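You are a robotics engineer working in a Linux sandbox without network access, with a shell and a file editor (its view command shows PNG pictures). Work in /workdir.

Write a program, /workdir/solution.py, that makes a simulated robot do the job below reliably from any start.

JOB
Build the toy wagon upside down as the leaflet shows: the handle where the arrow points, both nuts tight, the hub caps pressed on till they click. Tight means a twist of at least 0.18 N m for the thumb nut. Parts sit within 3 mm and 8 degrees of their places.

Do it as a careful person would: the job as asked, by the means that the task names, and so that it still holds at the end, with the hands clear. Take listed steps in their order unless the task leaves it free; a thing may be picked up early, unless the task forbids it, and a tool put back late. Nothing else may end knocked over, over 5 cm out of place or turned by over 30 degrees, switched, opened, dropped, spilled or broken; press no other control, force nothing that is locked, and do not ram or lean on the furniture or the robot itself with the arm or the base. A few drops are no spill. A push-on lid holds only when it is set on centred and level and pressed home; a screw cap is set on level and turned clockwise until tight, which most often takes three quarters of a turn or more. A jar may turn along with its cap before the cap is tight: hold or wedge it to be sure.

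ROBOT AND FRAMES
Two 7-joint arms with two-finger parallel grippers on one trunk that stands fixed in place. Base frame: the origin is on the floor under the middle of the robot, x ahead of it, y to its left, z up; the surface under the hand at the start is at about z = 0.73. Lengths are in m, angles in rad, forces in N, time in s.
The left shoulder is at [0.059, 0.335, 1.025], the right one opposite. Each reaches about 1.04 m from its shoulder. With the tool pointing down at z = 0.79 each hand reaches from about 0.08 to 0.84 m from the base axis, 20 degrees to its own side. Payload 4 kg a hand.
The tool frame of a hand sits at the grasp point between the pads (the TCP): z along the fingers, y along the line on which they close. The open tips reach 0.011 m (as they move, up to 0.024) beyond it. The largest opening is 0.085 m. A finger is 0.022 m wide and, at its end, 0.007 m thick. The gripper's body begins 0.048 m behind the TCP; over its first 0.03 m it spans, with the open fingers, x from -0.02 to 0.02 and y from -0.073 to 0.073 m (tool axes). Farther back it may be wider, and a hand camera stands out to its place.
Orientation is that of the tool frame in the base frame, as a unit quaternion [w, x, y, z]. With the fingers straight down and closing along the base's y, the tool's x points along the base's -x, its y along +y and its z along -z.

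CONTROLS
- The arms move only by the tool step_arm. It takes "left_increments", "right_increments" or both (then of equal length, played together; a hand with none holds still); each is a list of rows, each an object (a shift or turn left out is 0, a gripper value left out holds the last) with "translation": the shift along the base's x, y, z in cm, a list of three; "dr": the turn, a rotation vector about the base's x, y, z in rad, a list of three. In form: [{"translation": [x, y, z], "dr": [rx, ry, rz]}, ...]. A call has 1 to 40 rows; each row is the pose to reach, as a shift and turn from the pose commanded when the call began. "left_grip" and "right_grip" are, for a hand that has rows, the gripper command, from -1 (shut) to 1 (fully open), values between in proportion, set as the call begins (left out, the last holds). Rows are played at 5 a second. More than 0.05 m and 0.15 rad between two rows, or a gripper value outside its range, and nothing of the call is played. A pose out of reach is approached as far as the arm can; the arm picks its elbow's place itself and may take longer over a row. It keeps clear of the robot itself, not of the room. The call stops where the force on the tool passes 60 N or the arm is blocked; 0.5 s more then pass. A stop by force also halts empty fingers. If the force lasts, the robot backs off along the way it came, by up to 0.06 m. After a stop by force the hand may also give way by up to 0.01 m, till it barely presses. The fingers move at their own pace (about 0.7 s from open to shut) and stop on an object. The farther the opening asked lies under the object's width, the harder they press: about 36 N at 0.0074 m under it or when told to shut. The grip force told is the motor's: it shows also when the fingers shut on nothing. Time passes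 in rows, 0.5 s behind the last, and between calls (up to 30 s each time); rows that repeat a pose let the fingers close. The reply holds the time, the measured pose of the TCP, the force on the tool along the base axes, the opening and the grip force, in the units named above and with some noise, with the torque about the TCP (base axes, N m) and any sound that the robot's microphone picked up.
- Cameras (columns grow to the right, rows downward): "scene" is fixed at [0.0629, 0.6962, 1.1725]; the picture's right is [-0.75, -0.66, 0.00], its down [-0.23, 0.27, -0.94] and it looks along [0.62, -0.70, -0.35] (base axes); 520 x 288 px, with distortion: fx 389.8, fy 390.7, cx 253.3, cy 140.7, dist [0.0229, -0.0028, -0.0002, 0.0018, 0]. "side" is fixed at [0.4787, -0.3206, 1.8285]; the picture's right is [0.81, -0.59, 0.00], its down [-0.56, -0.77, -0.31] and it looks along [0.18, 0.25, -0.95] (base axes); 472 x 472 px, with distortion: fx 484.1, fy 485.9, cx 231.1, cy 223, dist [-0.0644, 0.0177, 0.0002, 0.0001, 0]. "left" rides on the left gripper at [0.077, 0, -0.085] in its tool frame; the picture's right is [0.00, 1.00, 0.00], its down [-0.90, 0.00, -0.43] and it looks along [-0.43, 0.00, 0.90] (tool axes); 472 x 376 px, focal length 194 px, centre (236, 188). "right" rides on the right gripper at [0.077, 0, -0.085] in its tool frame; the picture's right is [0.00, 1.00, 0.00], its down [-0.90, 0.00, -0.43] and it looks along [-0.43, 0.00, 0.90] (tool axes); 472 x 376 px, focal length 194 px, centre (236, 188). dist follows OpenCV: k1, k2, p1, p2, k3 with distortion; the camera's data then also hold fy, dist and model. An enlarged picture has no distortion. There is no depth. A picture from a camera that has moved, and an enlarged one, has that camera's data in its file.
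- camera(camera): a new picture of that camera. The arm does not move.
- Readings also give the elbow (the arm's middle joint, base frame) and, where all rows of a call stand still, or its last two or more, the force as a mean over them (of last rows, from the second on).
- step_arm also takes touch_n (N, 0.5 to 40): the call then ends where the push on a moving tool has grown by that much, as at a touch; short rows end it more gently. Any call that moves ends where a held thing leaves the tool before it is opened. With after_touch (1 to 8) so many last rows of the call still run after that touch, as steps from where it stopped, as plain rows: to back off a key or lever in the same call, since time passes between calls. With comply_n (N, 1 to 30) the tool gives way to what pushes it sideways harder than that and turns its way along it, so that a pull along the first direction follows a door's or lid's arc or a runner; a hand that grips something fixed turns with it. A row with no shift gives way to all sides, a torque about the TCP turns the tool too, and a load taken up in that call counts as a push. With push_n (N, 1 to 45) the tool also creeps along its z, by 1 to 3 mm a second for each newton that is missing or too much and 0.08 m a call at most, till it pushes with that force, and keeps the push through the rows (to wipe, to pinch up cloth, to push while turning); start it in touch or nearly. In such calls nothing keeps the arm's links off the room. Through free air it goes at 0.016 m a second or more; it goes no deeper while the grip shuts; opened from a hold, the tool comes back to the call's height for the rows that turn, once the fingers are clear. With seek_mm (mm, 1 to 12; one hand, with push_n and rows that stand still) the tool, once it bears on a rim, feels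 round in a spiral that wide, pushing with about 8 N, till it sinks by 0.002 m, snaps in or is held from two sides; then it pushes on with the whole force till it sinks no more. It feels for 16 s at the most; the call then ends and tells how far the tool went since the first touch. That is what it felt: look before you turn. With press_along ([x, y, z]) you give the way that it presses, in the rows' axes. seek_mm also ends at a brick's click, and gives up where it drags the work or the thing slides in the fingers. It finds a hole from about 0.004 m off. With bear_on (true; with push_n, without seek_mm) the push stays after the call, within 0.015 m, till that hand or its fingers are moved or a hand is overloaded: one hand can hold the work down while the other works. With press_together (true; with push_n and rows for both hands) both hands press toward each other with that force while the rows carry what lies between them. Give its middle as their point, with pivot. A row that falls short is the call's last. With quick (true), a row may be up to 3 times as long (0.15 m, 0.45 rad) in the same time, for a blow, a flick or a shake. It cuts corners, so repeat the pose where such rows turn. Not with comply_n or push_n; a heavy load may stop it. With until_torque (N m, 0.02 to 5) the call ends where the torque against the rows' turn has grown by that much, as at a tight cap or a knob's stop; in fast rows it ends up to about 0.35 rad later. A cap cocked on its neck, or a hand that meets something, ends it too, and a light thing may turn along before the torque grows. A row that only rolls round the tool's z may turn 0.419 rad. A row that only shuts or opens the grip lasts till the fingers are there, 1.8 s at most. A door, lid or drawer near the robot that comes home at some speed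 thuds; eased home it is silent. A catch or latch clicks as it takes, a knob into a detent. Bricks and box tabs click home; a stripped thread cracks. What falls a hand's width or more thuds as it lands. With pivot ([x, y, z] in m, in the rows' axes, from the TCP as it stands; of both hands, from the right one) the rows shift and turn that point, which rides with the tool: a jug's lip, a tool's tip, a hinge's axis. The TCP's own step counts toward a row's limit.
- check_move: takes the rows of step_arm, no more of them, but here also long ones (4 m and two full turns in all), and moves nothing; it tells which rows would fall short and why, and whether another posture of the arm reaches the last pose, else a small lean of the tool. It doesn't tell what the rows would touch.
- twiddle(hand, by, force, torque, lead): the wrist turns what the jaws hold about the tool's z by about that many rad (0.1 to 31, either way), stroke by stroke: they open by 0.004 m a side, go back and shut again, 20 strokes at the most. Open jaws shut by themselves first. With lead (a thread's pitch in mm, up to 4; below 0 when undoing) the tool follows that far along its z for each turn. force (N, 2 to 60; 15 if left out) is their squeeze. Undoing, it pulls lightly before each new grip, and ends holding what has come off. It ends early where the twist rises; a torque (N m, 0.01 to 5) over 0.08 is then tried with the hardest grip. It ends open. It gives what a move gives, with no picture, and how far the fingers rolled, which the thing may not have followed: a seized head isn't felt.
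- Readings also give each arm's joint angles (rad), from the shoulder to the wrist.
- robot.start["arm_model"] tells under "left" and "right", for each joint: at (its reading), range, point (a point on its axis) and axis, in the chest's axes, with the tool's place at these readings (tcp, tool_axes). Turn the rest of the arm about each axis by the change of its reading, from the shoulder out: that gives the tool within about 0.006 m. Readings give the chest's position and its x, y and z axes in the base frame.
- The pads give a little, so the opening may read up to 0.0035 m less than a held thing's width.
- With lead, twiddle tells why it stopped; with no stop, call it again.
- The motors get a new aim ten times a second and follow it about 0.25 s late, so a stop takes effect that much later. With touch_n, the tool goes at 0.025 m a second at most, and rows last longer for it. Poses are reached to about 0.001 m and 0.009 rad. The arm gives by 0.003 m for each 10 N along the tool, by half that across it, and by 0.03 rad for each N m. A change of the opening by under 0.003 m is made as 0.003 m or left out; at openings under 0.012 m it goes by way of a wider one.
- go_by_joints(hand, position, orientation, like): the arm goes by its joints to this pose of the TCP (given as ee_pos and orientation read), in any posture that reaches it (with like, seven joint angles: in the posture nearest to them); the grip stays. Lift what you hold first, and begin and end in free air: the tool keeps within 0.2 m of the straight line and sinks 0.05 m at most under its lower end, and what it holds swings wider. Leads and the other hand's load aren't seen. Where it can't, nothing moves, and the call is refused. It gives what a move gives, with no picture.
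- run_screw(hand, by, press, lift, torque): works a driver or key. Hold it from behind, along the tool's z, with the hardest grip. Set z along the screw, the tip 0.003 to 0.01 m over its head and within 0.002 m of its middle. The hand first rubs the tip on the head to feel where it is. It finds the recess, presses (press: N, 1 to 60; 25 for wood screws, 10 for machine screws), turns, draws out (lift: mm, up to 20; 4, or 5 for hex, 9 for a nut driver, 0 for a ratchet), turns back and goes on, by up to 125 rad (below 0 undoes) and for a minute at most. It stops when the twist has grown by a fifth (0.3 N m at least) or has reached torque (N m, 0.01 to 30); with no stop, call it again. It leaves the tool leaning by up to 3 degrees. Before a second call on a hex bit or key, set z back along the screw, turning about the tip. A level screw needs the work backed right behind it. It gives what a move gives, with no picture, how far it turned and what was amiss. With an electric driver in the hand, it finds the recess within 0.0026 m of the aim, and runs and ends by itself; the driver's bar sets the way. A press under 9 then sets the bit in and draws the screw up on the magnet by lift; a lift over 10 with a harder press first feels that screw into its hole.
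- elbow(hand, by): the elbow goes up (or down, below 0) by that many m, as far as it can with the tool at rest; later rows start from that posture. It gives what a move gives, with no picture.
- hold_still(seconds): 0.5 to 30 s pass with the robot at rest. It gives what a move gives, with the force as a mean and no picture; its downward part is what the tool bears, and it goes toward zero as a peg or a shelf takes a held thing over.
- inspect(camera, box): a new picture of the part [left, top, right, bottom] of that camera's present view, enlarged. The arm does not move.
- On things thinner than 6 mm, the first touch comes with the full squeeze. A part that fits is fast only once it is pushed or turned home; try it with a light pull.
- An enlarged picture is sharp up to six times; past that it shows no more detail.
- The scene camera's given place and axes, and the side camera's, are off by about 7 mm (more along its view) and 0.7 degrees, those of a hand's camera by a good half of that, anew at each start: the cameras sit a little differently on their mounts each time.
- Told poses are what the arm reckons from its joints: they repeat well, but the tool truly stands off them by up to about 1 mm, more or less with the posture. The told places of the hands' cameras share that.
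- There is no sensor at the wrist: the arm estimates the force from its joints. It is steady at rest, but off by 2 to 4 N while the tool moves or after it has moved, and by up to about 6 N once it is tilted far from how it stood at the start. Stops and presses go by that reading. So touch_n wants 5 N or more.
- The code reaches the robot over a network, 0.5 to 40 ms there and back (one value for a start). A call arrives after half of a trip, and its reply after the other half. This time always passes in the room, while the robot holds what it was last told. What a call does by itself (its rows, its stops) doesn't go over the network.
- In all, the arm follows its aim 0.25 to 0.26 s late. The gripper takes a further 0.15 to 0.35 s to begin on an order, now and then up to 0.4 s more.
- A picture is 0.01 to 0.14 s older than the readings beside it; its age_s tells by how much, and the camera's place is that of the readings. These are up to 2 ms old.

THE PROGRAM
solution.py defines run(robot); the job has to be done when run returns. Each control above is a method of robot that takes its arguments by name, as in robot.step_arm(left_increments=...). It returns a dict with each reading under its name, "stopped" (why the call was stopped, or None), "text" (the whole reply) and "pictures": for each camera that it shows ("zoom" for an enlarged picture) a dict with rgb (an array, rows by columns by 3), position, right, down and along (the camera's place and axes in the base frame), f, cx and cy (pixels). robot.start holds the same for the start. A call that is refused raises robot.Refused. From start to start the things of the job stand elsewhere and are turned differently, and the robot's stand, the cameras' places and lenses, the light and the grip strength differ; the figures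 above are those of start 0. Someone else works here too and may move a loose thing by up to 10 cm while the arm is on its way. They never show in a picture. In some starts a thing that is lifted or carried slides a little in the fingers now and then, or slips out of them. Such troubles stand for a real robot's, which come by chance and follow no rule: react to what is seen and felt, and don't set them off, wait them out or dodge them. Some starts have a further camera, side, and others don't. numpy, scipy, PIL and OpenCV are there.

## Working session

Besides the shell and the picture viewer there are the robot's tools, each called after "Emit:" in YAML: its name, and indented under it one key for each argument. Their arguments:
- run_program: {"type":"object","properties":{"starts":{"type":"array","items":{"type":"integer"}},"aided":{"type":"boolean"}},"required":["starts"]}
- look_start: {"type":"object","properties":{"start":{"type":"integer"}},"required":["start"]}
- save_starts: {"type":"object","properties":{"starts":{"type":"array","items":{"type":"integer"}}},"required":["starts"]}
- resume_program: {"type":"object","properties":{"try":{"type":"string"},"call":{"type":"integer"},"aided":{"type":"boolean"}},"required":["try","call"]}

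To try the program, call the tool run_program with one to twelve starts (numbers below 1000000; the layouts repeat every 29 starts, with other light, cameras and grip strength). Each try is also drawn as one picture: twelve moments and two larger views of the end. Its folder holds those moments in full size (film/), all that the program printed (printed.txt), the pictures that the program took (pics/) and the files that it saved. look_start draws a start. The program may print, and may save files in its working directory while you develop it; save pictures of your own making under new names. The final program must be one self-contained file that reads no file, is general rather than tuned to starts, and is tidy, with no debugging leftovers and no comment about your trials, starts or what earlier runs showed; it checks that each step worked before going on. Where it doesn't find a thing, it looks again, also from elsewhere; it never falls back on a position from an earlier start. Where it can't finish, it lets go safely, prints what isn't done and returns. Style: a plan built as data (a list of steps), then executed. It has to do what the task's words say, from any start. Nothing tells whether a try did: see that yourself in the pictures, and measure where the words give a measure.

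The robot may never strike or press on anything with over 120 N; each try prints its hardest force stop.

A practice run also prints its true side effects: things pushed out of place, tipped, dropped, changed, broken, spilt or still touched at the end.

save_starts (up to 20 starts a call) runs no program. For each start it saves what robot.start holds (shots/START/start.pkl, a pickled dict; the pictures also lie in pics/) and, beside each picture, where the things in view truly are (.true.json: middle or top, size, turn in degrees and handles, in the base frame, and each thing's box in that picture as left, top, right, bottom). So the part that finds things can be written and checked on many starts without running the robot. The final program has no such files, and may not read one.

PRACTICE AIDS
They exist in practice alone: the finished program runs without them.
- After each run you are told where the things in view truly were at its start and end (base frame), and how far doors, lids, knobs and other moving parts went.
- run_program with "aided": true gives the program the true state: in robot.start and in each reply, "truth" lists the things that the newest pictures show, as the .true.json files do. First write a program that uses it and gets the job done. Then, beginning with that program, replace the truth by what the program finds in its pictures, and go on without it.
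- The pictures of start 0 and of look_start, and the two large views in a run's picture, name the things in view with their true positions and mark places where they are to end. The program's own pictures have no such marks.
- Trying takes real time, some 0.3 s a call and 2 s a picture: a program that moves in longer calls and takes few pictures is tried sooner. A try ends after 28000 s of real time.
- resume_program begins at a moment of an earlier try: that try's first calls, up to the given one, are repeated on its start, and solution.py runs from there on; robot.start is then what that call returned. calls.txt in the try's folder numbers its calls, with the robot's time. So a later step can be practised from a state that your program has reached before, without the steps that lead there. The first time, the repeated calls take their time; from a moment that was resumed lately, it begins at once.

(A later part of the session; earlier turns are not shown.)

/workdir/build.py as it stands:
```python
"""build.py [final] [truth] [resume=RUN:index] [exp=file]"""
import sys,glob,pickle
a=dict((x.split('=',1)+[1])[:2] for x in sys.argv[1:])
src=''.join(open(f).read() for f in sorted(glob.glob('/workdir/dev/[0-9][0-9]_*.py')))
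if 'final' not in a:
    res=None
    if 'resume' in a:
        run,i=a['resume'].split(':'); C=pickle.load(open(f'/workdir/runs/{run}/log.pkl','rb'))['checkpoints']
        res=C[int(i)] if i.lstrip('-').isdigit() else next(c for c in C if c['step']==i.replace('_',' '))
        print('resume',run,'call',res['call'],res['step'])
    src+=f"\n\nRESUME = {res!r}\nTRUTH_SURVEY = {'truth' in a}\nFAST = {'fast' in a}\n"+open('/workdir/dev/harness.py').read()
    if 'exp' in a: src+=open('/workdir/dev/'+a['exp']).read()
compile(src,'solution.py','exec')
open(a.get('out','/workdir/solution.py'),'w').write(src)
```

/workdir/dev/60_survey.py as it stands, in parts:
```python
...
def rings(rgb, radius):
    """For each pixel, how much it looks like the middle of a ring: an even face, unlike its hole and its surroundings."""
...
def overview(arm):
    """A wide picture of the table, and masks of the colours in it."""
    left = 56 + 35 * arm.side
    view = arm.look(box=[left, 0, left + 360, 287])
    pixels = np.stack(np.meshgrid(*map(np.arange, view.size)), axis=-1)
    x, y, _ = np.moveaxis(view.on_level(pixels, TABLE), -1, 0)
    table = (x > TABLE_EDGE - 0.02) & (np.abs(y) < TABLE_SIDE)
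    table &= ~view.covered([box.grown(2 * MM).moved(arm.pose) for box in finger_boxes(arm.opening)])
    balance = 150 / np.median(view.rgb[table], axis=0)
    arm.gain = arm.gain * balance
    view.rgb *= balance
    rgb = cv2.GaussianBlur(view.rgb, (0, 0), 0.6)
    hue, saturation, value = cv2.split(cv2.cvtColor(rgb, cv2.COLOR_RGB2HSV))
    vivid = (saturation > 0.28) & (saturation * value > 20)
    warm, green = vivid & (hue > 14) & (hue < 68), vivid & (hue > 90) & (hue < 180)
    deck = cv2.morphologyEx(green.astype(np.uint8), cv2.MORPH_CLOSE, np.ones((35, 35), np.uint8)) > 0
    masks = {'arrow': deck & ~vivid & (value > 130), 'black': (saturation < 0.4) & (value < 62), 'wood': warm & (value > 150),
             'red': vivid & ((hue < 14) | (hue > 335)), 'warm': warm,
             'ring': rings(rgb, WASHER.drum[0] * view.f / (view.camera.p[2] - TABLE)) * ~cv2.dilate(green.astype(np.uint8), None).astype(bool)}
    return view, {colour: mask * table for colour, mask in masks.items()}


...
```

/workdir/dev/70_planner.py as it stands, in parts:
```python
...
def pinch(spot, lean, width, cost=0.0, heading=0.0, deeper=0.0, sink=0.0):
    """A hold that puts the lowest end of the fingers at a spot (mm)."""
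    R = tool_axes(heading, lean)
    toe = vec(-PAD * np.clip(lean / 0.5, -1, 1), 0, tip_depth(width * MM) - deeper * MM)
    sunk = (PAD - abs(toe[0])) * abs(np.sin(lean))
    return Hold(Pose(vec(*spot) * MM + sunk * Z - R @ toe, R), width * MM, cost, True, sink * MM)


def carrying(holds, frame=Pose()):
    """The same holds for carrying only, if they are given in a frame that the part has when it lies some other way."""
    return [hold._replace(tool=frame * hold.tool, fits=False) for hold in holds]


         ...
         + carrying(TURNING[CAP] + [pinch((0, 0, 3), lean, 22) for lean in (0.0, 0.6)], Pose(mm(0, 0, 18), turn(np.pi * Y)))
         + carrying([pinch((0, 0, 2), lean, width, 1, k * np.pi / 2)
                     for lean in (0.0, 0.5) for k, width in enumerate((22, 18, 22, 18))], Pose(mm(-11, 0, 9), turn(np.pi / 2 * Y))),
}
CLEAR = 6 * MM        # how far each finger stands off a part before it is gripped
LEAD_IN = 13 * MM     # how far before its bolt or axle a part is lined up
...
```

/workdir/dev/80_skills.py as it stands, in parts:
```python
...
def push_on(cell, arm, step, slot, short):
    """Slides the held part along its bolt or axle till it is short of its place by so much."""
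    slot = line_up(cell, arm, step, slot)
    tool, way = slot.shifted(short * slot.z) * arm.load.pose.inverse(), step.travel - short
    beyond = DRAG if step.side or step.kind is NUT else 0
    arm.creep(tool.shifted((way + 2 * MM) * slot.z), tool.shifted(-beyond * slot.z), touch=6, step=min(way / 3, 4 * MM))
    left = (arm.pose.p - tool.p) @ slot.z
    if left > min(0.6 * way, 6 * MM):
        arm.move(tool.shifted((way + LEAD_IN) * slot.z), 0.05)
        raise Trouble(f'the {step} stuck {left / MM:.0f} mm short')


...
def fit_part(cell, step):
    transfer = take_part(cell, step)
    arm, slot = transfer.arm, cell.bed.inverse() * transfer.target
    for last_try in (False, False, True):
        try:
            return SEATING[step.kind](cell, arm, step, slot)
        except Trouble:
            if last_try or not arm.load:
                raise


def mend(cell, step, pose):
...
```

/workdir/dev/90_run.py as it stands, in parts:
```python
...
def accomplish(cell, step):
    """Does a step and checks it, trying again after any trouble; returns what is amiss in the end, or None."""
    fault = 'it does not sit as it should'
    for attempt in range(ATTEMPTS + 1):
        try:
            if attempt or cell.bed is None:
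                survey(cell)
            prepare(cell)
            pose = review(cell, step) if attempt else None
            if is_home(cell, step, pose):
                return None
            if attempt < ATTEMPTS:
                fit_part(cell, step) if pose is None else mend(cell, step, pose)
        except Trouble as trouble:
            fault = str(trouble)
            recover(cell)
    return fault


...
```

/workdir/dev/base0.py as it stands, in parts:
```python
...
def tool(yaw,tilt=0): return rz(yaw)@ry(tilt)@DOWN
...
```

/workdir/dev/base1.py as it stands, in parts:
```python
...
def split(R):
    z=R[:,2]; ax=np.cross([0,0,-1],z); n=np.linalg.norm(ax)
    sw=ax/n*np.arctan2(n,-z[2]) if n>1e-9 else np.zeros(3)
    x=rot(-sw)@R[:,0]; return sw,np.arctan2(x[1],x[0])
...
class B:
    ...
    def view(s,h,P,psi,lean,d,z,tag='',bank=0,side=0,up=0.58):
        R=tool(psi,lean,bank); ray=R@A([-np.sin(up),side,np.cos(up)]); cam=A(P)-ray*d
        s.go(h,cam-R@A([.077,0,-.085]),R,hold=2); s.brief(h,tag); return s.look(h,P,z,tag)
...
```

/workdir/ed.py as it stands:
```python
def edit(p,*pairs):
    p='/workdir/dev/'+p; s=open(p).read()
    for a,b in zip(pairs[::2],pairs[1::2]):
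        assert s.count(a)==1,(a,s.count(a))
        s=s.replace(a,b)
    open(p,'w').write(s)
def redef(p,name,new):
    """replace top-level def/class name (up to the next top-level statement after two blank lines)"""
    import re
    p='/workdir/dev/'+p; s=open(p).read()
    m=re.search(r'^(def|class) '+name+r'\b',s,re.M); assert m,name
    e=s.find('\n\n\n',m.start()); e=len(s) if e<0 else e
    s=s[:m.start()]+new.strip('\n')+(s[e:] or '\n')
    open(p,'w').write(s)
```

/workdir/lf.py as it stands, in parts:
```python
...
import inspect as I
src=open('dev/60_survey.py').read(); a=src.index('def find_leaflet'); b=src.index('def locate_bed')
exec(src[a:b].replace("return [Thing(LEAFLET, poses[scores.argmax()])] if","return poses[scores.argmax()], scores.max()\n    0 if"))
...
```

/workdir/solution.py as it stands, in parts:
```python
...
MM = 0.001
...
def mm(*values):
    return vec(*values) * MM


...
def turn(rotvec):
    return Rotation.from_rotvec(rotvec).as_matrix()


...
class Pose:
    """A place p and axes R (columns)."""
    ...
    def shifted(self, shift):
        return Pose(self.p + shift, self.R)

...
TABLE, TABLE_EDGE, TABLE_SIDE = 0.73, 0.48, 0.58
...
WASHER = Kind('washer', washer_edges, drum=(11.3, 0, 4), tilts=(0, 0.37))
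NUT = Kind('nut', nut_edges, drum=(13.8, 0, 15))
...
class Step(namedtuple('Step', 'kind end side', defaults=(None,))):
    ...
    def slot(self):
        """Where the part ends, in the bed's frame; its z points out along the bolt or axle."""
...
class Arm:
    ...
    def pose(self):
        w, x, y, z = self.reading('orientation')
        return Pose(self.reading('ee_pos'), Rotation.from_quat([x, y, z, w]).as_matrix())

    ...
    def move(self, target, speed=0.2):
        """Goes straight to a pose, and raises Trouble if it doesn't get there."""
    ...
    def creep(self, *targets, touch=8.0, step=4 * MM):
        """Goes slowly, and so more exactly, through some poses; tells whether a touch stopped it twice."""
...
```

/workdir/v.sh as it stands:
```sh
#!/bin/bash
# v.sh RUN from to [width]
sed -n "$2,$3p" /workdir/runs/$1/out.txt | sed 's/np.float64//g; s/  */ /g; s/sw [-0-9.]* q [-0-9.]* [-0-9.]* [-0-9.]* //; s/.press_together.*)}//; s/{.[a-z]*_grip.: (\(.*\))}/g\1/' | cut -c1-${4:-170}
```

```bash
cd /workdir && ./v.sh 030_start129 188 222 200
```

```text
 fit27 line_up bed_edges sup 1.00 n 112 at [598.3 -10.3 729.9] d [ 0.1 0.4 -0.1] dr [0. 0.1 0. ]
 #211 326s g 3 l [668.9 -6.1 871.9] F [ 1.5 -1.6 -2.2] w 24.0/34 
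 fit28 check_load beam_edges sup 0.96 n 56 at [667.9 -15. 839.4] d [-0.5 -0.3 0.1] dr [ 0.1 -0.1 -0.2]
 fit29 check_load beam_edges sup 0.96 n 56 at [668. -14.5 840.3] d [-0.3 0.2 1.1] dr [ 0.9 -0.4 -0.3]
 #213 327s g 2 l [661.6 -9.5 872. ] F [ 1.3 -1.1 -1. ] w 24.0/33 
 #214 328s g 4 l [661.5 -9.6 871.9] F [ 1.4 -1.7 -0.7] w 30.4/0 g-0.29 
TROUBLE INJECTED drop of beam at [661.5 -9.6 871.9]
 #215 331s g 5 l [661.5 -10.3 873.3] F [ 3.2 -3.2 1.8] w 24.8/34 g-1.0 
 #216 332s g 5 l [663.4 -9.8 872.8] F [ 2.5 -2.3 1.7] w 24.0/34 row 4 (left hand): TOUCH 
 #217 334s g 5 l [665. -11. 872.6] F [ 2. -1. 1.4] w 24.0/34 row 5 (left hand): TOUCH 
 #218 335s g 20 l [665. -11. 872.3] F [ 2.2 -2.4 0.7] w 24.0/34 row 3 (left hand): TOUCH 
 #219 336s g 20 l [666. -10.7 872.2] F [ 2.9 -1.6 0.1] w 24.0/33 row 4 (left hand): TOUCH 
 #220 337s g 2 l [668.3 -5.8 872.6] F [ 0.4 -2.7 2.7] w 24.0/34 
line_up [#220 cpu 69 real 504]
 #221 338s g 2 l [668.7 -6.3 872.2] F [ 1.5 -1.8 2.6] w 24.0/34 
 #222 339s g 3 l [698.6 23.3 871. ] F [ 0.3 -2.9 2.1] w 24.0/34 
 fit30 line_up bed_edges sup 0.00 n 112 at [598.2 -10.7 730. ] d [0. 0. 0.] dr [0. 0. 0.]
TROUBLE line_up the bed is not where it was seen
line_up [#223 cpu 70 real 508]
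 #224 340s g 3 l [669.9 -6.1 870.2] F [ 2.3 -0.8 0.5] w 24.0/34 
 #225 342s g 3 l [698.5 23.4 870.7] F [ 0.5 -2.8 0.4] w 24.0/34 
 fit31 line_up bed_edges sup 0.05 n 112 at [599.4 -10.8 730. ] d [ 1.2 -0. -0. ] dr [ 0. -0. 3.5]
TROUBLE line_up the bed is not where it was seen
recover [#226 cpu 70 real 513]
 #227 344s g 8 l [586. 268.8 868.2] F [ 4.6 -6.7 17.4] w 24.0/34 {'heard': 'thud'} 
 #228 346s g elbow l [584.5 270.1 863.4] F [ 2.6 -5.7 9.4] w 24.0/34 {'by': (0.15)} {'left hand out of reach, approached as far as the arm can': 'row 1', 'heard': 'thud'} 
 #229 347s g 2 l [584.4 270.1 863.3] F [ 4.2 -8.1 17.1] w 24.0/33 
 #230 348s g elbow l [584.3 270.1 863.3] F [ 3.9 -8.2 17. ] w 24.0/34 {'by': (0.15)} {'left hand out of reach, approached as far as the arm can': 'row 1'} 
 #231 349s g 2 l [583.9 270.6 862.3] F [ 4.8 -11.1 25.3] w 24.5/34 
 #232 350s g elbow l [583.9 270.5 862.1] F [ 4.7 -11.1 25.1] w 24.5/34 {'by': (0.15)} {'left hand out of reach, approached as far as the arm can': 'row 1'} 
 #233 350s g 2 l [581.9 274.6 856.7] F [ 3.3 -6.8 22.7] w 24.0/34 
 #234 352s g 5 l [581.9 274.4 839.2] F [ 2. -1.9 2.5] w 24.0/34 row 4 (left hand): the force on the tool passed its limit at 78 N (the readings are from after the stop); the commanded pose is now the 
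 #235 354s g 6 l [582.6 273.5 838.2] F [ 2.1 -0.4 -1.4] w 36.4/0 g-0.15 {'stops so far': '1, the hardest at 78 N'} 
 #236 355s g 3 l [582.5 273.6 883.1] F [ 2.1 0. -1.4] w 36.4/0 {'stops so far': '1, the hardest at 78 N'} 
 #237 359s g 18 l [ 515. 300.4 1040.2] F [-0.5 -2.3 -1.3] w 36.4/0 {'stops so far': '1, the hardest at 78 N'} 
```

```bash
cd /workdir && cp -r dev dev_bak_030 && python - <<'E'
from ed import *
edit('80_skills.py',
"""    arm.creep(tool.shifted((way + 2 * MM) * slot.z), tool.shifted(-beyond * slot.z), touch=6, step=min(way / 3, 4 * MM))
    left = (arm.pose.p - tool.p) @ slot.z
    if left > min(0.6 * way, 6 * MM):
""",
"""    met = arm.creep(tool.shifted((way + 2 * MM) * slot.z), tool.shifted(-beyond * slot.z), touch=6, step=min(way / 3, 4 * MM))
    left = (arm.pose.p - tool.p) @ slot.z
    if left > min((0.2 if met and step.kind is not NUT else 0.6) * way, 6 * MM):
""",
"""        except Trouble:
            if last_try or not arm.load:
""",
"""        except Trouble:
            if arm.load and not step.side:
                arm.move(arm.pose.shifted(0.05 * Z), 0.05)   # well off the bolt, however the part has slid
            if last_try or not arm.load:
""")
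edit('90_run.py', "except Trouble as trouble:", "except (Trouble, ValueError) as trouble:   # the latter from a picture that can't be fitted")
E
python build.py final && wc solution.py && python -m pyflakes solution.py; awk 'length>130 {print FILENAME": "FNR": "length}' solution.py; grep -n "note(\|print(\|open(\|truth\|pickle" solution.py; cat plan.py; time python plan.py 3
```

```text
 1863 11880 89035 solution.py
solution.py: 923: 143
solution.py: 1008: 131
solution.py: 1152: 132
1859:            print(f'Trouble with the {step}: {fault}.')
1863:    print(f"Not done: {', '.join(undone)}." if undone else 'The wagon is built.')
exec(open('/workdir/mock.py').read())
def survey(cell): pass
_pick=pick
def pick(cell,t):
    cell.robot.width=t.hold.width; a=lambda p: np.round(t.arm.attitude(p * t.hold.tool), 2).tolist()
    if V or t.target.p[2]<.76 or t.score<MINS: print(f"   {t.arm.name} {t.thing.kind.name} {t.pose.p*1000//1} {a(t.pose)} -> {t.target.p*1000//1} {a(t.target)} score {t.score:.2f}")
    _pick(cell,t)
def tighten(cell,arm,step):
    _c=arm.creep; h=cell.other(arm); h.creep=lambda *a,**k: True; hold_down(cell,h,step); del h.creep; let_go(cell,arm)
def squeeze(cell,step): cell.fast.add(step)
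V='v' in sys.argv; MINS=-2
for n in [int(a) for a in sys.argv[1:] if a.isdigit()] or range(20):
    t0=time.time(); cell=mock_cell(n); print(n,'bed',cell.bed.p,round(cell.bed.yaw,2))
    for a in cell.arms: a.calibrated=True
    try:
        for step in PLAN:
            prepare(cell); fit_part(cell,step); [cell.park(a) for a in cell.arms]
    except Trouble as e: print('  TROUBLE',step,e)
    print('  calls',cell.robot.calls,'rows',cell.robot.rows,'cpu %.0f'%(time.time()-t0))
3 bed [ 0.68 -0.03  0.73] 0.21
   left cap [594.  89. 730.] [-0.7, -0.0, -0.0] -> [590. 140. 730.] [-0.52, -0.0, -0.0] score 1.99
   left handle [820. 209. 730.] [-0.05, 0.3, -0.0] -> [765. 320. 730.] [-0.52, 0.3, -0.0] score 1.79
   right nut [ 808. -327.  730.] [0.35, 0.5, -0.0] -> [ 740. -350.  730.] [0.7, 0.5, -0.0] score 1.88
  calls 326 rows 2528 cpu 18
python3.13: No module named pyflakes

real	0m18.268s
user	0m18.428s
sys	0m0.040s
```

```bash
cd /workdir && python - <<'E'
from ed import *
edit('60_survey.py',
"""    masks = {'arrow': deck & ~vivid & (value > 130), 'black': (saturation < 0.4) & (value < 62), 'wood': warm & (value > 150),
             'red': vivid & ((hue < 14) | (hue > 335)), 'warm': warm,
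             'ring': rings(rgb, WASHER.drum[0] * view.f / (view.camera.p[2] - TABLE)) * ~cv2.dilate(green.astype(np.uint8), None).astype(bool)}
""",
"""    off_deck = cv2.dilate(green.astype(np.uint8), None) == 0
    masks = {'arrow': deck & ~vivid & (value > 130), 'black': (saturation < 0.4) & (value < 62), 'wood': warm & (value > 150),
             'red': vivid & ((hue < 14) | (hue > 335)), 'warm': warm,
             'ring': rings(rgb, WASHER.drum[0] * view.f / (view.camera.p[2] - TABLE)) * off_deck}
""")
edit('70_planner.py',
"""         + carrying([pinch((0, 0, 2), lean, width, 1, k * np.pi / 2)
                     for lean in (0.0, 0.5) for k, width in enumerate((22, 18, 22, 18))], Pose(mm(-11, 0, 9), turn(np.pi / 2 * Y))),
""",
"""         + carrying([pinch((0, 0, 2), lean, width, 1, k * np.pi / 2)
                     for lean in (0.0, 0.5) for k, width in enumerate((22, 18, 22, 18))],
                    Pose(mm(-11, 0, 9), turn(np.pi / 2 * Y))),
""")
E
cat > lint.py <<'E'
import ast,collections,re
s=open('/workdir/solution.py').read(); T=ast.parse(s)
words=collections.Counter(re.findall(r'\w+',re.sub(r'""".*?"""|#[^\n]*','',s,flags=re.S)))
for n in ast.walk(T):
    names=[]
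    if isinstance(n,(ast.FunctionDef,ast.ClassDef)): names=[n.name]
    if isinstance(n,ast.Name) and isinstance(n.ctx,ast.Store): names=[n.id]
    if isinstance(n,ast.Attribute) and isinstance(n.ctx,ast.Store): names=[n.attr]
    if isinstance(n,ast.alias): names=[n.asname or n.name]
    for x in names:
        if words[x]<2 and not x.startswith('_'): print('unused',x,n.lineno)
    if isinstance(n,ast.FunctionDef):
        st={m.id for m in ast.walk(n) if isinstance(m,ast.Name) and isinstance(m.ctx,ast.Store)}|{a.arg for a in n.args.args}
        ld={m.id for m in ast.walk(n) if isinstance(m,ast.Name) and isinstance(m.ctx,ast.Load)}
        for x in st-ld-{'_','self'}: print('unused local',x,'in',n.name)
print('longest',max(map(len,s.split('\n'))),'lines',s.count('\n'))
E
python build.py final && python lint.py
```

```text
unused local eye in bed_edges
unused local cell in let_go
unused run 1856
longest 131 lines 1865
```

```bash
cd /workdir && sed -i 's/let_go(cell, *arm/let_go(arm/g' dev/*.py plan.py rs.py rs2.py && grep -n "let_go(" dev/*.py *.py | grep -v "^solution" | grep -v "let_go(arm" ; python build.py final && python lint.py && awk 'length>128 {print FNR": "$0}' solution.py; python plan.py 5
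```

```text
unused local eye in bed_edges
unused run 1856
longest 131 lines 1865
1003:     others = [fit_shape([view], shape, fit.pose, own_spread(kind, LEANING, fit.pose.R), 0)] * (kind in HOLDS and len(groups) > 1)
1009:     doubt = 0.05 * unusual(fit) + 0.2 * sum(miss.kind is kind and norm(miss.middle - thing.middle) < 0.015 for miss in cell.misses)
1064:             other.kind is look.kind and norm(other.middle - thing.middle) < 0.04 for other in cell.things)][:missing(cell, look)]
1278:     shifts = [shift for shift in SIDINGS if cell.fitted and gap_to(part, shadow + shift) > max(gap_to(part, shadow), 0) + 5 * MM]
5 bed [0.67 0.02 0.73] -0.59
   left handle [893. 160. 730.] [-0.05, 0.45, -0.0] -> [765.  80. 730.] [-0.52, 0.45, -0.0] score 1.73
   right washer [ 919. -217.  738.] [0.7, 0.74, -0.0] -> [528. -15. 800.] [1.68, 0.74, -0.0] score -2.01
   right nut [ 791. -339.  730.] [0.52, 0.5, -0.0] -> [ 740. -350.  730.] [0.7, 0.5, -0.0] score 1.88
  calls 317 rows 2454 cpu 16
```

Emit:
run_program:
  starts: [145,146,147,20,21,22,23,24,25,26,27,28]
  aided: false

```text
start 145: the program ran to its end; ended at 1297 s after 585 calls; force stops 0; side effects: none; picture: runs/031_start145/film.png
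truly, at the start (base frame, m): wagon bed middle [0.712, 0.03, 0.778], turned -98.0 degrees; axle beam middle [0.579, 0.273, 0.747], turned -93.0 degrees; wagon wheel middle [0.725, 0.305, 0.764], turned -176.0 degrees; wagon wheel middle [0.73, 0.239, 0.764], turned -176.0 degrees; thick washer middle [0.867, -0.223, 0.74], turned -106.0 degrees; axle beam middle [0.548, -0.301, 0.747], turned -125.0 degrees; wagon wheel middle [0.745, -0.219, 0.764], turned 2.0 degrees; wagon wheel middle [0.747, -0.285, 0.764], turned 2.0 degrees; thick washer middle [0.853, -0.271, 0.74], turned -106.0 degrees; wagon handle middle [0.896, 0.155, 0.736], turned 7.0 degrees; hub cap middle [0.626, 0.137, 0.739], turned -115.0 degrees; hub cap middle [0.769, 0.148, 0.739], turned -78.0 degrees; thumb nut middle [0.567, -0.391, 0.737], turned -92.0 degrees; hub cap middle [0.568, -0.16, 0.739], turned -115.0 degrees; hub cap middle [0.635, -0.304, 0.739], turned -84.0 degrees; thumb nut middle [0.688, -0.372, 0.737], turned -127.0 degrees
truly, at the end (base frame, m): wagon bed middle [0.606, -0.015, 0.778], turned -90.0 degrees; axle beam middle [0.535, -0.014, 0.787], turned -91.0 degrees; wagon wheel middle [0.676, 0.057, 0.787], turned -180.0 degrees; wagon wheel middle [0.536, 0.059, 0.787], turned 179.0 degrees; thick washer middle [0.536, -0.014, 0.802], turned -70.0 degrees; axle beam middle [0.676, -0.016, 0.787], turned -90.0 degrees; wagon wheel middle [0.535, -0.087, 0.787], turned 179.0 degrees; wagon wheel middle [0.676, -0.089, 0.787], turned 0.0 degrees; thick washer middle [0.675, -0.015, 0.814], turned -63.0 degrees; wagon handle middle [0.747, -0.017, 0.806], turned -91.0 degrees; hub cap middle [0.536, 0.079, 0.788], turned -1.0 degrees; hub cap middle [0.676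, 0.077, 0.788], turned -180.0 degrees; thumb nut middle [0.536, -0.014, 0.811], turned -27.0 degrees; hub cap middle [0.534, -0.107, 0.788], turned -1.0 degrees; hub cap middle [0.676, -0.109, 0.788], turned -180.0 degrees; thumb nut middle [0.676, -0.015, 0.823], turned -105.0 degrees
The wagon is built.

start 146: the program ran to its end; ended at 1658 s after 807 calls; force stops 0; side effects: none; picture: runs/031_start146/film.png
truly, at the start (base frame, m): wagon bed middle [0.685, 0.045, 0.778], turned -86.0 degrees; axle beam middle [0.548, 0.211, 0.747], turned -91.0 degrees; wagon wheel middle [0.712, 0.331, 0.764], turned 173.0 degrees; wagon wheel middle [0.704, 0.265, 0.764], turned 173.0 degrees; thick washer middle [0.808, -0.214, 0.74], turned -82.0 degrees; axle beam middle [0.597, -0.187, 0.747], turned -85.0 degrees; wagon wheel middle [0.741, -0.141, 0.764], turned -3.0 degrees; wagon wheel middle [0.738, -0.207, 0.764], turned -3.0 degrees; thick washer middle [0.815, -0.263, 0.74], turned -82.0 degrees; wagon handle middle [0.817, 0.253, 0.736], turned 7.0 degrees; hub cap middle [0.628, 0.15, 0.739], turned -115.0 degrees; hub cap middle [0.718, 0.192, 0.739], turned -110.0 degrees; thumb nut middle [0.612, -0.368, 0.737], turned -84.0 degrees; hub cap middle [0.554, -0.07, 0.739], turned -56.0 degrees; hub cap middle [0.648, -0.23, 0.739], turned -56.0 degrees; thumb nut middle [0.704, -0.306, 0.737], turned -55.0 degrees
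truly, at the end (base frame, m): wagon bed middle [0.603, -0.009, 0.778], turned -84.0 degrees; axle beam middle [0.534, -0.016, 0.787], turned -84.0 degrees; wagon wheel middle [0.68, -0.074, 0.787], turned -174.0 degrees; wagon wheel middle [0.527, 0.057, 0.787], turned -174.0 degrees; thick washer middle [0.672, -0.002, 0.814], turned -70.0 degrees; axle beam middle [0.673, -0.002, 0.787], turned -84.0 degrees; wagon wheel middle [0.666, 0.071, 0.787], turned -174.0 degrees; wagon wheel middle [0.541, -0.089, 0.787], turned 6.0 degrees; thick washer middle [0.534, -0.016, 0.802], turned -39.0 degrees; wagon handle middle [0.744, 0.004, 0.806], turned -85.0 degrees; hub cap middle [0.525, 0.077, 0.788], turned 6.0 degrees; hub cap middle [0.664, 0.091, 0.788], turned 6.0 degrees; thumb nut middle [0.534, -0.016, 0.811], turned -8.0 degrees; hub cap middle [0.543, -0.109, 0.788], turned -174.0 degrees; hub cap middle [0.682, -0.094, 0.788], turned -174.0 degrees; thumb nut middle [0.673, -0.002, 0.823], turned 61.0 degrees
The wagon is built.

start 147: the program ran to its end; ended at 1372 s after 650 calls; force stops 0; side effects: none; picture: runs/031_start147/film.png
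truly, at the start (base frame, m): wagon bed middle [0.677, 0.001, 0.778], turned -83.0 degrees; axle beam middle [0.586, 0.297, 0.747], turned -97.0 degrees; wagon wheel middle [0.713, 0.29, 0.764], turned -178.0 degrees; wagon wheel middle [0.716, 0.224, 0.764], turned -178.0 degrees; thick washer middle [0.836, -0.135, 0.74], turned -88.0 degrees; axle beam middle [0.551, -0.224, 0.747], turned -90.0 degrees; wagon wheel middle [0.741, -0.207, 0.764], turned 4.0 degrees; wagon wheel middle [0.746, -0.273, 0.764], turned 4.0 degrees; thick washer middle [0.838, -0.185, 0.74], turned -88.0 degrees; wagon handle middle [0.8, 0.207, 0.736], turned 3.0 degrees; hub cap middle [0.556, 0.149, 0.739], turned -127.0 degrees; hub cap middle [0.53, 0.282, 0.739], turned -115.0 degrees; thumb nut middle [0.632, -0.328, 0.737], turned -97.0 degrees; hub cap middle [0.731, -0.127, 0.739], turned -91.0 degrees; hub cap middle [0.663, -0.192, 0.739], turned -53.0 degrees; thumb nut middle [0.819, -0.315, 0.737], turned -57.0 degrees
truly, at the end (base frame, m): wagon bed middle [0.603, -0.014, 0.778], turned -87.0 degrees; axle beam middle [0.673, -0.01, 0.787], turned -87.0 degrees; wagon wheel middle [0.669, 0.063, 0.787], turned -177.0 degrees; wagon wheel middle [0.529, 0.056, 0.787], turned -177.0 degrees; thick washer middle [0.672, -0.01, 0.814], turned -68.0 degrees; axle beam middle [0.533, -0.017, 0.787], turned -87.0 degrees; wagon wheel middle [0.537, -0.09, 0.787], turned -177.0 degrees; wagon wheel middle [0.677, -0.083, 0.787], turned 3.0 degrees; thick washer middle [0.533, -0.017, 0.802], turned -61.0 degrees; wagon handle middle [0.744, -0.012, 0.806], turned -92.0 degrees; hub cap middle [0.528, 0.076, 0.788], turned 3.0 degrees; hub cap middle [0.668, 0.083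, 0.788], turned 3.0 degrees; thumb nut middle [0.533, -0.017, 0.811], turned -23.0 degrees; hub cap middle [0.678, -0.103, 0.788], turned -177.0 degrees; hub cap middle [0.538, -0.11, 0.788], turned -177.0 degrees; thumb nut middle [0.673, -0.01, 0.823], turned -16.0 degrees
The wagon is built.

start 20: the program ran to its end; ended at 1960 s after 965 calls; force stops 0; side effects: none; picture: runs/031_start20/film.png
truly, at the start (base frame, m): wagon bed middle [0.688, -0.03, 0.778], turned -114.0 degrees; axle beam middle [0.564, 0.253, 0.747], turned -109.0 degrees; wagon wheel middle [0.74, 0.239, 0.764], turned 163.0 degrees; wagon wheel middle [0.721, 0.176, 0.764], turned 163.0 degrees; thick washer middle [0.816, -0.205, 0.74], turned -81.0 degrees; axle beam middle [0.543, -0.227, 0.747], turned -104.0 degrees; wagon wheel middle [0.704, -0.199, 0.764], turned 14.0 degrees; wagon wheel middle [0.719, -0.263, 0.764], turned 14.0 degrees; thick washer middle [0.824, -0.254, 0.74], turned -81.0 degrees; wagon handle middle [0.826, 0.228, 0.736], turned -4.0 degrees; hub cap middle [0.692, 0.105, 0.739], turned -82.0 degrees; hub cap middle [0.651, 0.204, 0.739], turned -96.0 degrees; thumb nut middle [0.781, -0.397, 0.737], turned -90.0 degrees; hub cap middle [0.617, -0.169, 0.739], turned -95.0 degrees; hub cap middle [0.609, -0.301, 0.739], turned -84.0 degrees; thumb nut middle [0.805, -0.333, 0.737], turned -123.0 degrees
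truly, at the end (base frame, m): wagon bed middle [0.604, -0.025, 0.778], turned -92.0 degrees; axle beam middle [0.674, -0.028, 0.787], turned -92.0 degrees; wagon wheel middle [0.677, 0.045, 0.787], turned -2.0 degrees; wagon wheel middle [0.537, 0.051, 0.787], turned 178.0 degrees; thick washer middle [0.534, -0.023, 0.802], turned 42.0 degrees; axle beam middle [0.534, -0.022, 0.787], turned -92.0 degrees; wagon wheel middle [0.532, -0.095, 0.787], turned 178.0 degrees; wagon wheel middle [0.672, -0.101, 0.787], turned -2.0 degrees; thick washer middle [0.674, -0.028, 0.814], turned 51.0 degrees; wagon handle middle [0.746, -0.029, 0.806], turned -91.0 degrees; hub cap middle [0.537, 0.071, 0.788], turned 178.0 degrees; hub cap middle [0.677, 0.065, 0.788], turned -2.0 degrees; thumb nut middle [0.534, -0.022, 0.811], turned 4.0 degrees; hub cap middle [0.532, -0.115, 0.788], turned -2.0 degrees; hub cap middle [0.671, -0.121, 0.788], turned 178.0 degrees; thumb nut middle [0.674, -0.028, 0.823], turned -91.0 degrees
The wagon is built.

start 21: the program ran to its end; ended at 1341 s after 615 calls; force stops 0; side effects: none; picture: runs/031_start21/film.png
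truly, at the start (base frame, m): wagon bed middle [0.712, -0.025, 0.778], turned -111.0 degrees; axle beam middle [0.566, 0.256, 0.747], turned -93.0 degrees; wagon wheel middle [0.732, 0.291, 0.764], turned 160.0 degrees; wagon wheel middle [0.71, 0.229, 0.764], turned 160.0 degrees; thick washer middle [0.851, -0.177, 0.74], turned -116.0 degrees; axle beam middle [0.581, -0.235, 0.747], turned -80.0 degrees; wagon wheel middle [0.72, -0.194, 0.764], turned 7.0 degrees; wagon wheel middle [0.728, -0.26, 0.764], turned 7.0 degrees; thick washer middle [0.829, -0.222, 0.74], turned -116.0 degrees; wagon handle middle [0.915, 0.182, 0.736], turned -14.0 degrees; hub cap middle [0.689, 0.162, 0.739], turned -106.0 degrees; hub cap middle [0.57, 0.146, 0.739], turned -77.0 degrees; thumb nut middle [0.603, -0.347, 0.737], turned -103.0 degrees; hub cap middle [0.651, -0.204, 0.739], turned -76.0 degrees; hub cap middle [0.517, -0.164, 0.739], turned -73.0 degrees; thumb nut middle [0.742, -0.326, 0.737], turned -76.0 degrees
truly, at the end (base frame, m): wagon bed middle [0.603, -0.019, 0.778], turned -94.0 degrees; axle beam middle [0.673, -0.024, 0.787], turned -94.0 degrees; wagon wheel middle [0.678, 0.049, 0.787], turned -4.0 degrees; wagon wheel middle [0.538, 0.059, 0.787], turned 176.0 degrees; thick washer middle [0.533, -0.014, 0.802], turned -35.0 degrees; axle beam middle [0.533, -0.014, 0.787], turned -94.0 degrees; wagon wheel middle [0.529, -0.087, 0.787], turned 176.0 degrees; wagon wheel middle [0.669, -0.097, 0.787], turned -5.0 degrees; thick washer middle [0.672, -0.023, 0.814], turned -72.0 degrees; wagon handle middle [0.743, -0.033, 0.806], turned -98.0 degrees; hub cap middle [0.679, 0.069, 0.788], turned -4.0 degrees; hub cap middle [0.539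, 0.079, 0.788], turned 176.0 degrees; thumb nut middle [0.533, -0.014, 0.811], turned -34.0 degrees; hub cap middle [0.667, -0.116, 0.788], turned 176.0 degrees; hub cap middle [0.527, -0.107, 0.788], turned -4.0 degrees; thumb nut middle [0.673, -0.023, 0.823], turned -20.0 degrees
The wagon is built.

start 22: the program ran to its end; ended at 1446 s after 676 calls; force stops 0; side effects: none; picture: runs/031_start22/film.png
truly, at the start (base frame, m): wagon bed middle [0.654, 0.013, 0.778], turned -120.0 degrees; axle beam middle [0.538, 0.202, 0.747], turned -100.0 degrees; wagon wheel middle [0.735, 0.315, 0.764], turned -179.0 degrees; wagon wheel middle [0.736, 0.249, 0.764], turned -179.0 degrees; thick washer middle [0.788, -0.141, 0.74], turned -65.0 degrees; axle beam middle [0.549, -0.208, 0.747], turned -88.0 degrees; wagon wheel middle [0.709, -0.21, 0.764], turned 3.0 degrees; wagon wheel middle [0.713, -0.276, 0.764], turned 3.0 degrees; thick washer middle [0.809, -0.186, 0.74], turned -65.0 degrees; wagon handle middle [0.819, 0.224, 0.736], turned -2.0 degrees; hub cap middle [0.744, 0.168, 0.739], turned -112.0 degrees; hub cap middle [0.632, 0.173, 0.739], turned -128.0 degrees; thumb nut middle [0.544, -0.327, 0.737], turned -73.0 degrees; hub cap middle [0.647, -0.151, 0.739], turned -78.0 degrees; hub cap middle [0.627, -0.206, 0.739], turned -115.0 degrees; thumb nut middle [0.811, -0.309, 0.737], turned -94.0 degrees
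truly, at the end (base frame, m): wagon bed middle [0.602, -0.025, 0.778], turned -94.0 degrees; axle beam middle [0.672, -0.03, 0.787], turned -93.0 degrees; wagon wheel middle [0.676, 0.043, 0.787], turned 177.0 degrees; wagon wheel middle [0.538, 0.052, 0.787], turned 176.0 degrees; thick washer middle [0.672, -0.029, 0.814], turned -82.0 degrees; axle beam middle [0.533, -0.021, 0.787], turned -94.0 degrees; wagon wheel middle [0.527, -0.094, 0.787], turned -4.0 degrees; wagon wheel middle [0.668, -0.103, 0.787], turned -3.0 degrees; thick washer middle [0.533, -0.021, 0.802], turned 65.0 degrees; wagon handle middle [0.743, -0.034, 0.806], turned -94.0 degrees; hub cap middle [0.678, 0.063, 0.788], turned -3.0 degrees; hub cap middle [0.539, 0.072, 0.788], turned -4.0 degrees; thumb nut middle [0.532, -0.021, 0.811], turned -9.0 degrees; hub cap middle [0.667, -0.123, 0.788], turned -3.0 degrees; hub cap middle [0.526, -0.114, 0.788], turned -4.0 degrees; thumb nut middle [0.672, -0.03, 0.823], turned -47.0 degrees
The wagon is built.

start 23: the program ran to its end; ended at 1383 s after 650 calls; force stops 0; side effects: none; picture: runs/031_start23/film.png
truly, at the start (base frame, m): wagon bed middle [0.656, -0.023, 0.778], turned -73.0 degrees; axle beam middle [0.556, 0.245, 0.747], turned -97.0 degrees; wagon wheel middle [0.736, 0.251, 0.764], turned 174.0 degrees; wagon wheel middle [0.728, 0.185, 0.764], turned 174.0 degrees; thick washer middle [0.844, -0.092, 0.74], turned -82.0 degrees; axle beam middle [0.557, -0.217, 0.747], turned -104.0 degrees; wagon wheel middle [0.721, -0.231, 0.764], turned 5.0 degrees; wagon wheel middle [0.726, -0.296, 0.764], turned 5.0 degrees; thick washer middle [0.851, -0.141, 0.74], turned -82.0 degrees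; wagon handle middle [0.855, 0.222, 0.736], turned -5.0 degrees; hub cap middle [0.643, 0.144, 0.739], turned -115.0 degrees; hub cap middle [0.636, 0.318, 0.739], turned -66.0 degrees; thumb nut middle [0.551, -0.362, 0.737], turned -76.0 degrees; hub cap middle [0.727, -0.151, 0.739], turned -52.0 degrees; hub cap middle [0.657, -0.261, 0.739], turned -109.0 degrees; thumb nut middle [0.709, -0.41, 0.737], turned -125.0 degrees
truly, at the end (base frame, m): wagon bed middle [0.601, -0.011, 0.778], turned -87.0 degrees; axle beam middle [0.531, -0.015, 0.787], turned -88.0 degrees; wagon wheel middle [0.667, 0.065, 0.787], turned 3.0 degrees; wagon wheel middle [0.528, 0.058, 0.787], turned -178.0 degrees; thick washer middle [0.531, -0.014, 0.802], turned -16.0 degrees; axle beam middle [0.671, -0.008, 0.787], turned -87.0 degrees; wagon wheel middle [0.534, -0.088, 0.787], turned -178.0 degrees; wagon wheel middle [0.676, -0.081, 0.787], turned 4.0 degrees; thick washer middle [0.67, -0.008, 0.814], turned -58.0 degrees; wagon handle middle [0.742, -0.01, 0.806], turned -91.0 degrees; hub cap middle [0.527, 0.078, 0.788], turned 2.0 degrees; hub cap middle [0.666, 0.085, 0.788], turned -177.0 degrees; thumb nut middle [0.531, -0.015, 0.811], turned -14.0 degrees; hub cap middle [0.535, -0.108, 0.788], turned -178.0 degrees; hub cap middle [0.677, -0.101, 0.788], turned 3.0 degrees; thumb nut middle [0.671, -0.008, 0.823], turned -102.0 degrees
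The wagon is built.

start 24: the program ran to its end; ended at 1507 s after 693 calls; force stops 0; side effects: none; picture: runs/031_start24/film.png
truly, at the start (base frame, m): wagon bed middle [0.699, -0.043, 0.778], turned -92.0 degrees; axle beam middle [0.54, 0.168, 0.747], turned -68.0 degrees; wagon wheel middle [0.726, 0.22, 0.764], turned -174.0 degrees; wagon wheel middle [0.732, 0.155, 0.764], turned -174.0 degrees; thick washer middle [0.82, -0.222, 0.74], turned -92.0 degrees; axle beam middle [0.572, -0.272, 0.747], turned -64.0 degrees; wagon wheel middle [0.71, -0.175, 0.764], turned -3.0 degrees; wagon wheel middle [0.707, -0.241, 0.764], turned -3.0 degrees; thick washer middle [0.819, -0.272, 0.74], turned -92.0 degrees; wagon handle middle [0.824, 0.179, 0.736], turned -5.0 degrees; hub cap middle [0.635, 0.162, 0.739], turned -51.0 degrees; hub cap middle [0.622, 0.292, 0.739], turned -127.0 degrees; thumb nut middle [0.658, -0.394, 0.737], turned -107.0 degrees; hub cap middle [0.652, -0.195, 0.739], turned -90.0 degrees; hub cap middle [0.643, -0.241, 0.739], turned -72.0 degrees; thumb nut middle [0.831, -0.337, 0.737], turned -96.0 degrees
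truly, at the end (base frame, m): wagon bed middle [0.603, -0.018, 0.778], turned -97.0 degrees; axle beam middle [0.533, -0.01, 0.787], turned -96.0 degrees; wagon wheel middle [0.68, 0.047, 0.787], turned -6.0 degrees; wagon wheel middle [0.541, 0.062, 0.787], turned 174.0 degrees; thick washer middle [0.533, -0.01, 0.802], turned -51.0 degrees; axle beam middle [0.672, -0.026, 0.787], turned -96.0 degrees; wagon wheel middle [0.525, -0.083, 0.787], turned 174.0 degrees; wagon wheel middle [0.665, -0.099, 0.787], turned -6.0 degrees; thick washer middle [0.672, -0.025, 0.814], turned -64.0 degrees; wagon handle middle [0.743, -0.036, 0.806], turned -99.0 degrees; hub cap middle [0.663, -0.119, 0.788], turned 174.0 degrees; hub cap middle [0.543, 0.082, 0.788], turned -6.0 degrees; thumb nut middle [0.533, -0.01, 0.811], turned -39.0 degrees; hub cap middle [0.682, 0.066, 0.788], turned -6.0 degrees; hub cap middle [0.523, -0.103, 0.788], turned 174.0 degrees; thumb nut middle [0.672, -0.026, 0.823], turned -53.0 degrees
The wagon is built.

start 25: the program ran to its end; ended at 1323 s after 595 calls; force stops 0; side effects: none; picture: runs/031_start25/film.png
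truly, at the start (base frame, m): wagon bed middle [0.688, -0.036, 0.778], turned -79.0 degrees; axle beam middle [0.589, 0.25, 0.747], turned -85.0 degrees; wagon wheel middle [0.726, 0.297, 0.764], turned -176.0 degrees; wagon wheel middle [0.73, 0.231, 0.764], turned -176.0 degrees; thick washer middle [0.805, -0.251, 0.74], turned -82.0 degrees; axle beam middle [0.592, -0.23, 0.747], turned -82.0 degrees; wagon wheel middle [0.71, -0.216, 0.764], turned 13.0 degrees; wagon wheel middle [0.724, -0.28, 0.764], turned 13.0 degrees; thick washer middle [0.813, -0.3, 0.74], turned -82.0 degrees; wagon handle middle [0.833, 0.281, 0.736], turned 7.0 degrees; hub cap middle [0.781, 0.127, 0.739], turned -71.0 degrees; hub cap middle [0.637, 0.17, 0.739], turned -114.0 degrees; thumb nut middle [0.662, -0.401, 0.737], turned -100.0 degrees; hub cap middle [0.74, -0.146, 0.739], turned -84.0 degrees; hub cap middle [0.645, -0.252, 0.739], turned -85.0 degrees; thumb nut middle [0.712, -0.392, 0.737], turned -84.0 degrees
truly, at the end (base frame, m): wagon bed middle [0.603, -0.008, 0.778], turned -86.0 degrees; axle beam middle [0.672, -0.003, 0.787], turned -86.0 degrees; wagon wheel middle [0.667, 0.07, 0.787], turned -176.0 degrees; wagon wheel middle [0.527, 0.06, 0.787], turned -176.0 degrees; thick washer middle [0.533, -0.012, 0.802], turned 68.0 degrees; axle beam middle [0.532, -0.013, 0.787], turned -86.0 degrees; wagon wheel middle [0.538, -0.086, 0.787], turned -176.0 degrees; wagon wheel middle [0.677, -0.076, 0.787], turned 4.0 degrees; thick washer middle [0.672, -0.002, 0.814], turned 67.0 degrees; wagon handle middle [0.743, 0.002, 0.806], turned -87.0 degrees; hub cap middle [0.665, 0.09, 0.788], turned -176.0 degrees; hub cap middle [0.526, 0.08,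 0.788], turned 4.0 degrees; thumb nut middle [0.533, -0.013, 0.811], turned -24.0 degrees; hub cap middle [0.679, -0.096, 0.788], turned -176.0 degrees; hub cap middle [0.539, -0.106, 0.788], turned -175.0 degrees; thumb nut middle [0.672, -0.003, 0.823], turned -60.0 degrees
The wagon is built.

start 26: the program ran to its end; ended at 1431 s after 680 calls; force stops 0; side effects: none; picture: runs/031_start26/film.png
truly, at the start (base frame, m): wagon bed middle [0.715, -0.006, 0.778], turned -76.0 degrees; axle beam middle [0.569, 0.306, 0.747], turned -78.0 degrees; wagon wheel middle [0.735, 0.206, 0.764], turned -177.0 degrees; wagon wheel middle [0.738, 0.14, 0.764], turned -177.0 degrees; thick washer middle [0.894, -0.17, 0.74], turned -103.0 degrees; axle beam middle [0.544, -0.201, 0.747], turned -62.0 degrees; wagon wheel middle [0.725, -0.175, 0.764], turned -16.0 degrees; wagon wheel middle [0.707, -0.239, 0.764], turned -16.0 degrees; thick washer middle [0.882, -0.219, 0.74], turned -103.0 degrees; wagon handle middle [0.846, 0.231, 0.736], turned -1.0 degrees; hub cap middle [0.593, 0.17, 0.739], turned -67.0 degrees; hub cap middle [0.655, 0.237, 0.739], turned -83.0 degrees; thumb nut middle [0.7, -0.303, 0.737], turned -93.0 degrees; hub cap middle [0.617, -0.151, 0.739], turned -106.0 degrees; hub cap middle [0.631, -0.319, 0.739], turned -115.0 degrees; thumb nut middle [0.748, -0.338, 0.737], turned -100.0 degrees
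truly, at the end (base frame, m): wagon bed middle [0.602, -0.021, 0.778], turned -88.0 degrees; axle beam middle [0.532, -0.023, 0.787], turned -88.0 degrees; wagon wheel middle [0.529, 0.05, 0.787], turned -178.0 degrees; wagon wheel middle [0.668, 0.055, 0.787], turned -177.0 degrees; thick washer middle [0.671, -0.018, 0.814], turned -59.0 degrees; axle beam middle [0.672, -0.018, 0.787], turned -87.0 degrees; wagon wheel middle [0.534, -0.096, 0.787], turned 2.0 degrees; wagon wheel middle [0.676, -0.091, 0.787], turned 3.0 degrees; thick washer middle [0.532, -0.023, 0.802], turned -42.0 degrees; wagon handle middle [0.743, -0.015, 0.806], turned -88.0 degrees; hub cap middle [0.529, 0.07, 0.788], turned -178.0 degrees; hub cap middle [0.667, 0.075, 0.788], turned -177.0 degrees; thumb nut middle [0.532, -0.024, 0.811], turned -61.0 degrees; hub cap middle [0.677, -0.111, 0.788], turned 3.0 degrees; hub cap middle [0.535, -0.116, 0.788], turned 2.0 degrees; thumb nut middle [0.672, -0.018, 0.823], turned -88.0 degrees
The wagon is built.

start 27: the program ran to its end; ended at 1365 s after 628 calls; force stops 0; side effects: none; picture: runs/031_start27/film.png
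truly, at the start (base frame, m): wagon bed middle [0.683, -0.018, 0.778], turned -106.0 degrees; axle beam middle [0.544, 0.239, 0.747], turned -76.0 degrees; wagon wheel middle [0.729, 0.27, 0.764], turned -166.0 degrees; wagon wheel middle [0.745, 0.206, 0.764], turned -166.0 degrees; thick washer middle [0.825, -0.207, 0.74], turned -98.0 degrees; axle beam middle [0.542, -0.213, 0.747], turned -69.0 degrees; wagon wheel middle [0.734, -0.202, 0.764], turned -7.0 degrees; wagon wheel middle [0.726, -0.268, 0.764], turned -7.0 degrees; thick washer middle [0.818, -0.256, 0.74], turned -98.0 degrees; wagon handle middle [0.837, 0.239, 0.736], turned -4.0 degrees; hub cap middle [0.533, 0.095, 0.739], turned -88.0 degrees; hub cap middle [0.608, 0.172, 0.739], turned -64.0 degrees; thumb nut middle [0.779, -0.377, 0.737], turned -106.0 degrees; hub cap middle [0.653, -0.178, 0.739], turned -106.0 degrees; hub cap middle [0.655, -0.273, 0.739], turned -75.0 degrees; thumb nut middle [0.581, -0.374, 0.737], turned -105.0 degrees
truly, at the end (base frame, m): wagon bed middle [0.603, -0.024, 0.778], turned -95.0 degrees; axle beam middle [0.673, -0.03, 0.787], turned -94.0 degrees; wagon wheel middle [0.678, 0.043, 0.787], turned -4.0 degrees; wagon wheel middle [0.54, 0.054, 0.787], turned 175.0 degrees; thick washer middle [0.533, -0.018, 0.802], turned -80.0 degrees; axle beam middle [0.534, -0.018, 0.787], turned -95.0 degrees; wagon wheel middle [0.527, -0.091, 0.787], turned -5.0 degrees; wagon wheel middle [0.667, -0.103, 0.787], turned -5.0 degrees; thick washer middle [0.672, -0.03, 0.814], turned -63.0 degrees; wagon handle middle [0.743, -0.041, 0.806], turned -99.0 degrees; hub cap middle [0.68, 0.062, 0.788], turned 176.0 degrees; hub cap middle [0.542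, 0.074, 0.788], turned 175.0 degrees; thumb nut middle [0.673, -0.03, 0.823], turned -88.0 degrees; hub cap middle [0.525, -0.111, 0.788], turned -5.0 degrees; hub cap middle [0.666, -0.123, 0.788], turned 176.0 degrees; thumb nut middle [0.533, -0.018, 0.811], turned -36.0 degrees
The wagon is built.

start 28: the program ran to its end; ended at 1303 s after 599 calls; force stops 0; side effects: none; picture: runs/031_start28/film.png
truly, at the start (base frame, m): wagon bed middle [0.711, -0.019, 0.778], turned -83.0 degrees; axle beam middle [0.54, 0.279, 0.747], turned -81.0 degrees; wagon wheel middle [0.712, 0.26, 0.764], turned -164.0 degrees; wagon wheel middle [0.73, 0.197, 0.764], turned -164.0 degrees; thick washer middle [0.83, -0.232, 0.74], turned -100.0 degrees; axle beam middle [0.579, -0.207, 0.747], turned -76.0 degrees; wagon wheel middle [0.702, -0.164, 0.764], turned 7.0 degrees; wagon wheel middle [0.711, -0.23, 0.764], turned 7.0 degrees; thick washer middle [0.821, -0.281, 0.74], turned -100.0 degrees; wagon handle middle [0.825, 0.268, 0.736], turned -3.0 degrees; hub cap middle [0.594, 0.161, 0.739], turned -67.0 degrees; hub cap middle [0.643, 0.192, 0.739], turned -89.0 degrees; thumb nut middle [0.722, -0.312, 0.737], turned -79.0 degrees; hub cap middle [0.637, -0.211, 0.739], turned -91.0 degrees; hub cap middle [0.517, -0.258, 0.739], turned -97.0 degrees; thumb nut middle [0.624, -0.388, 0.737], turned -122.0 degrees
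truly, at the end (base frame, m): wagon bed middle [0.603, -0.016, 0.778], turned -84.0 degrees; axle beam middle [0.673, -0.009, 0.787], turned -84.0 degrees; wagon wheel middle [0.666, 0.064, 0.787], turned 6.0 degrees; wagon wheel middle [0.526, 0.05, 0.787], turned -174.0 degrees; thick washer middle [0.534, -0.023, 0.802], turned -57.0 degrees; axle beam middle [0.533, -0.023, 0.787], turned -84.0 degrees; wagon wheel middle [0.541, -0.095, 0.787], turned -174.0 degrees; wagon wheel middle [0.681, -0.082, 0.787], turned 6.0 degrees; thick washer middle [0.672, -0.008, 0.814], turned -52.0 degrees; wagon handle middle [0.744, -0.002, 0.806], turned -85.0 degrees; hub cap middle [0.524, 0.07, 0.788], turned -174.0 degrees; hub cap middle [0.664, 0.084, 0.788], turned -170.0 degrees; thumb nut middle [0.534, -0.023, 0.811], turned 3.0 degrees; hub cap middle [0.543, -0.115, 0.788], turned 3.0 degrees; hub cap middle [0.683, -0.101, 0.788], turned 6.0 degrees; thumb nut middle [0.673, -0.009, 0.823], turned -111.0 degrees
The wagon is built.
```

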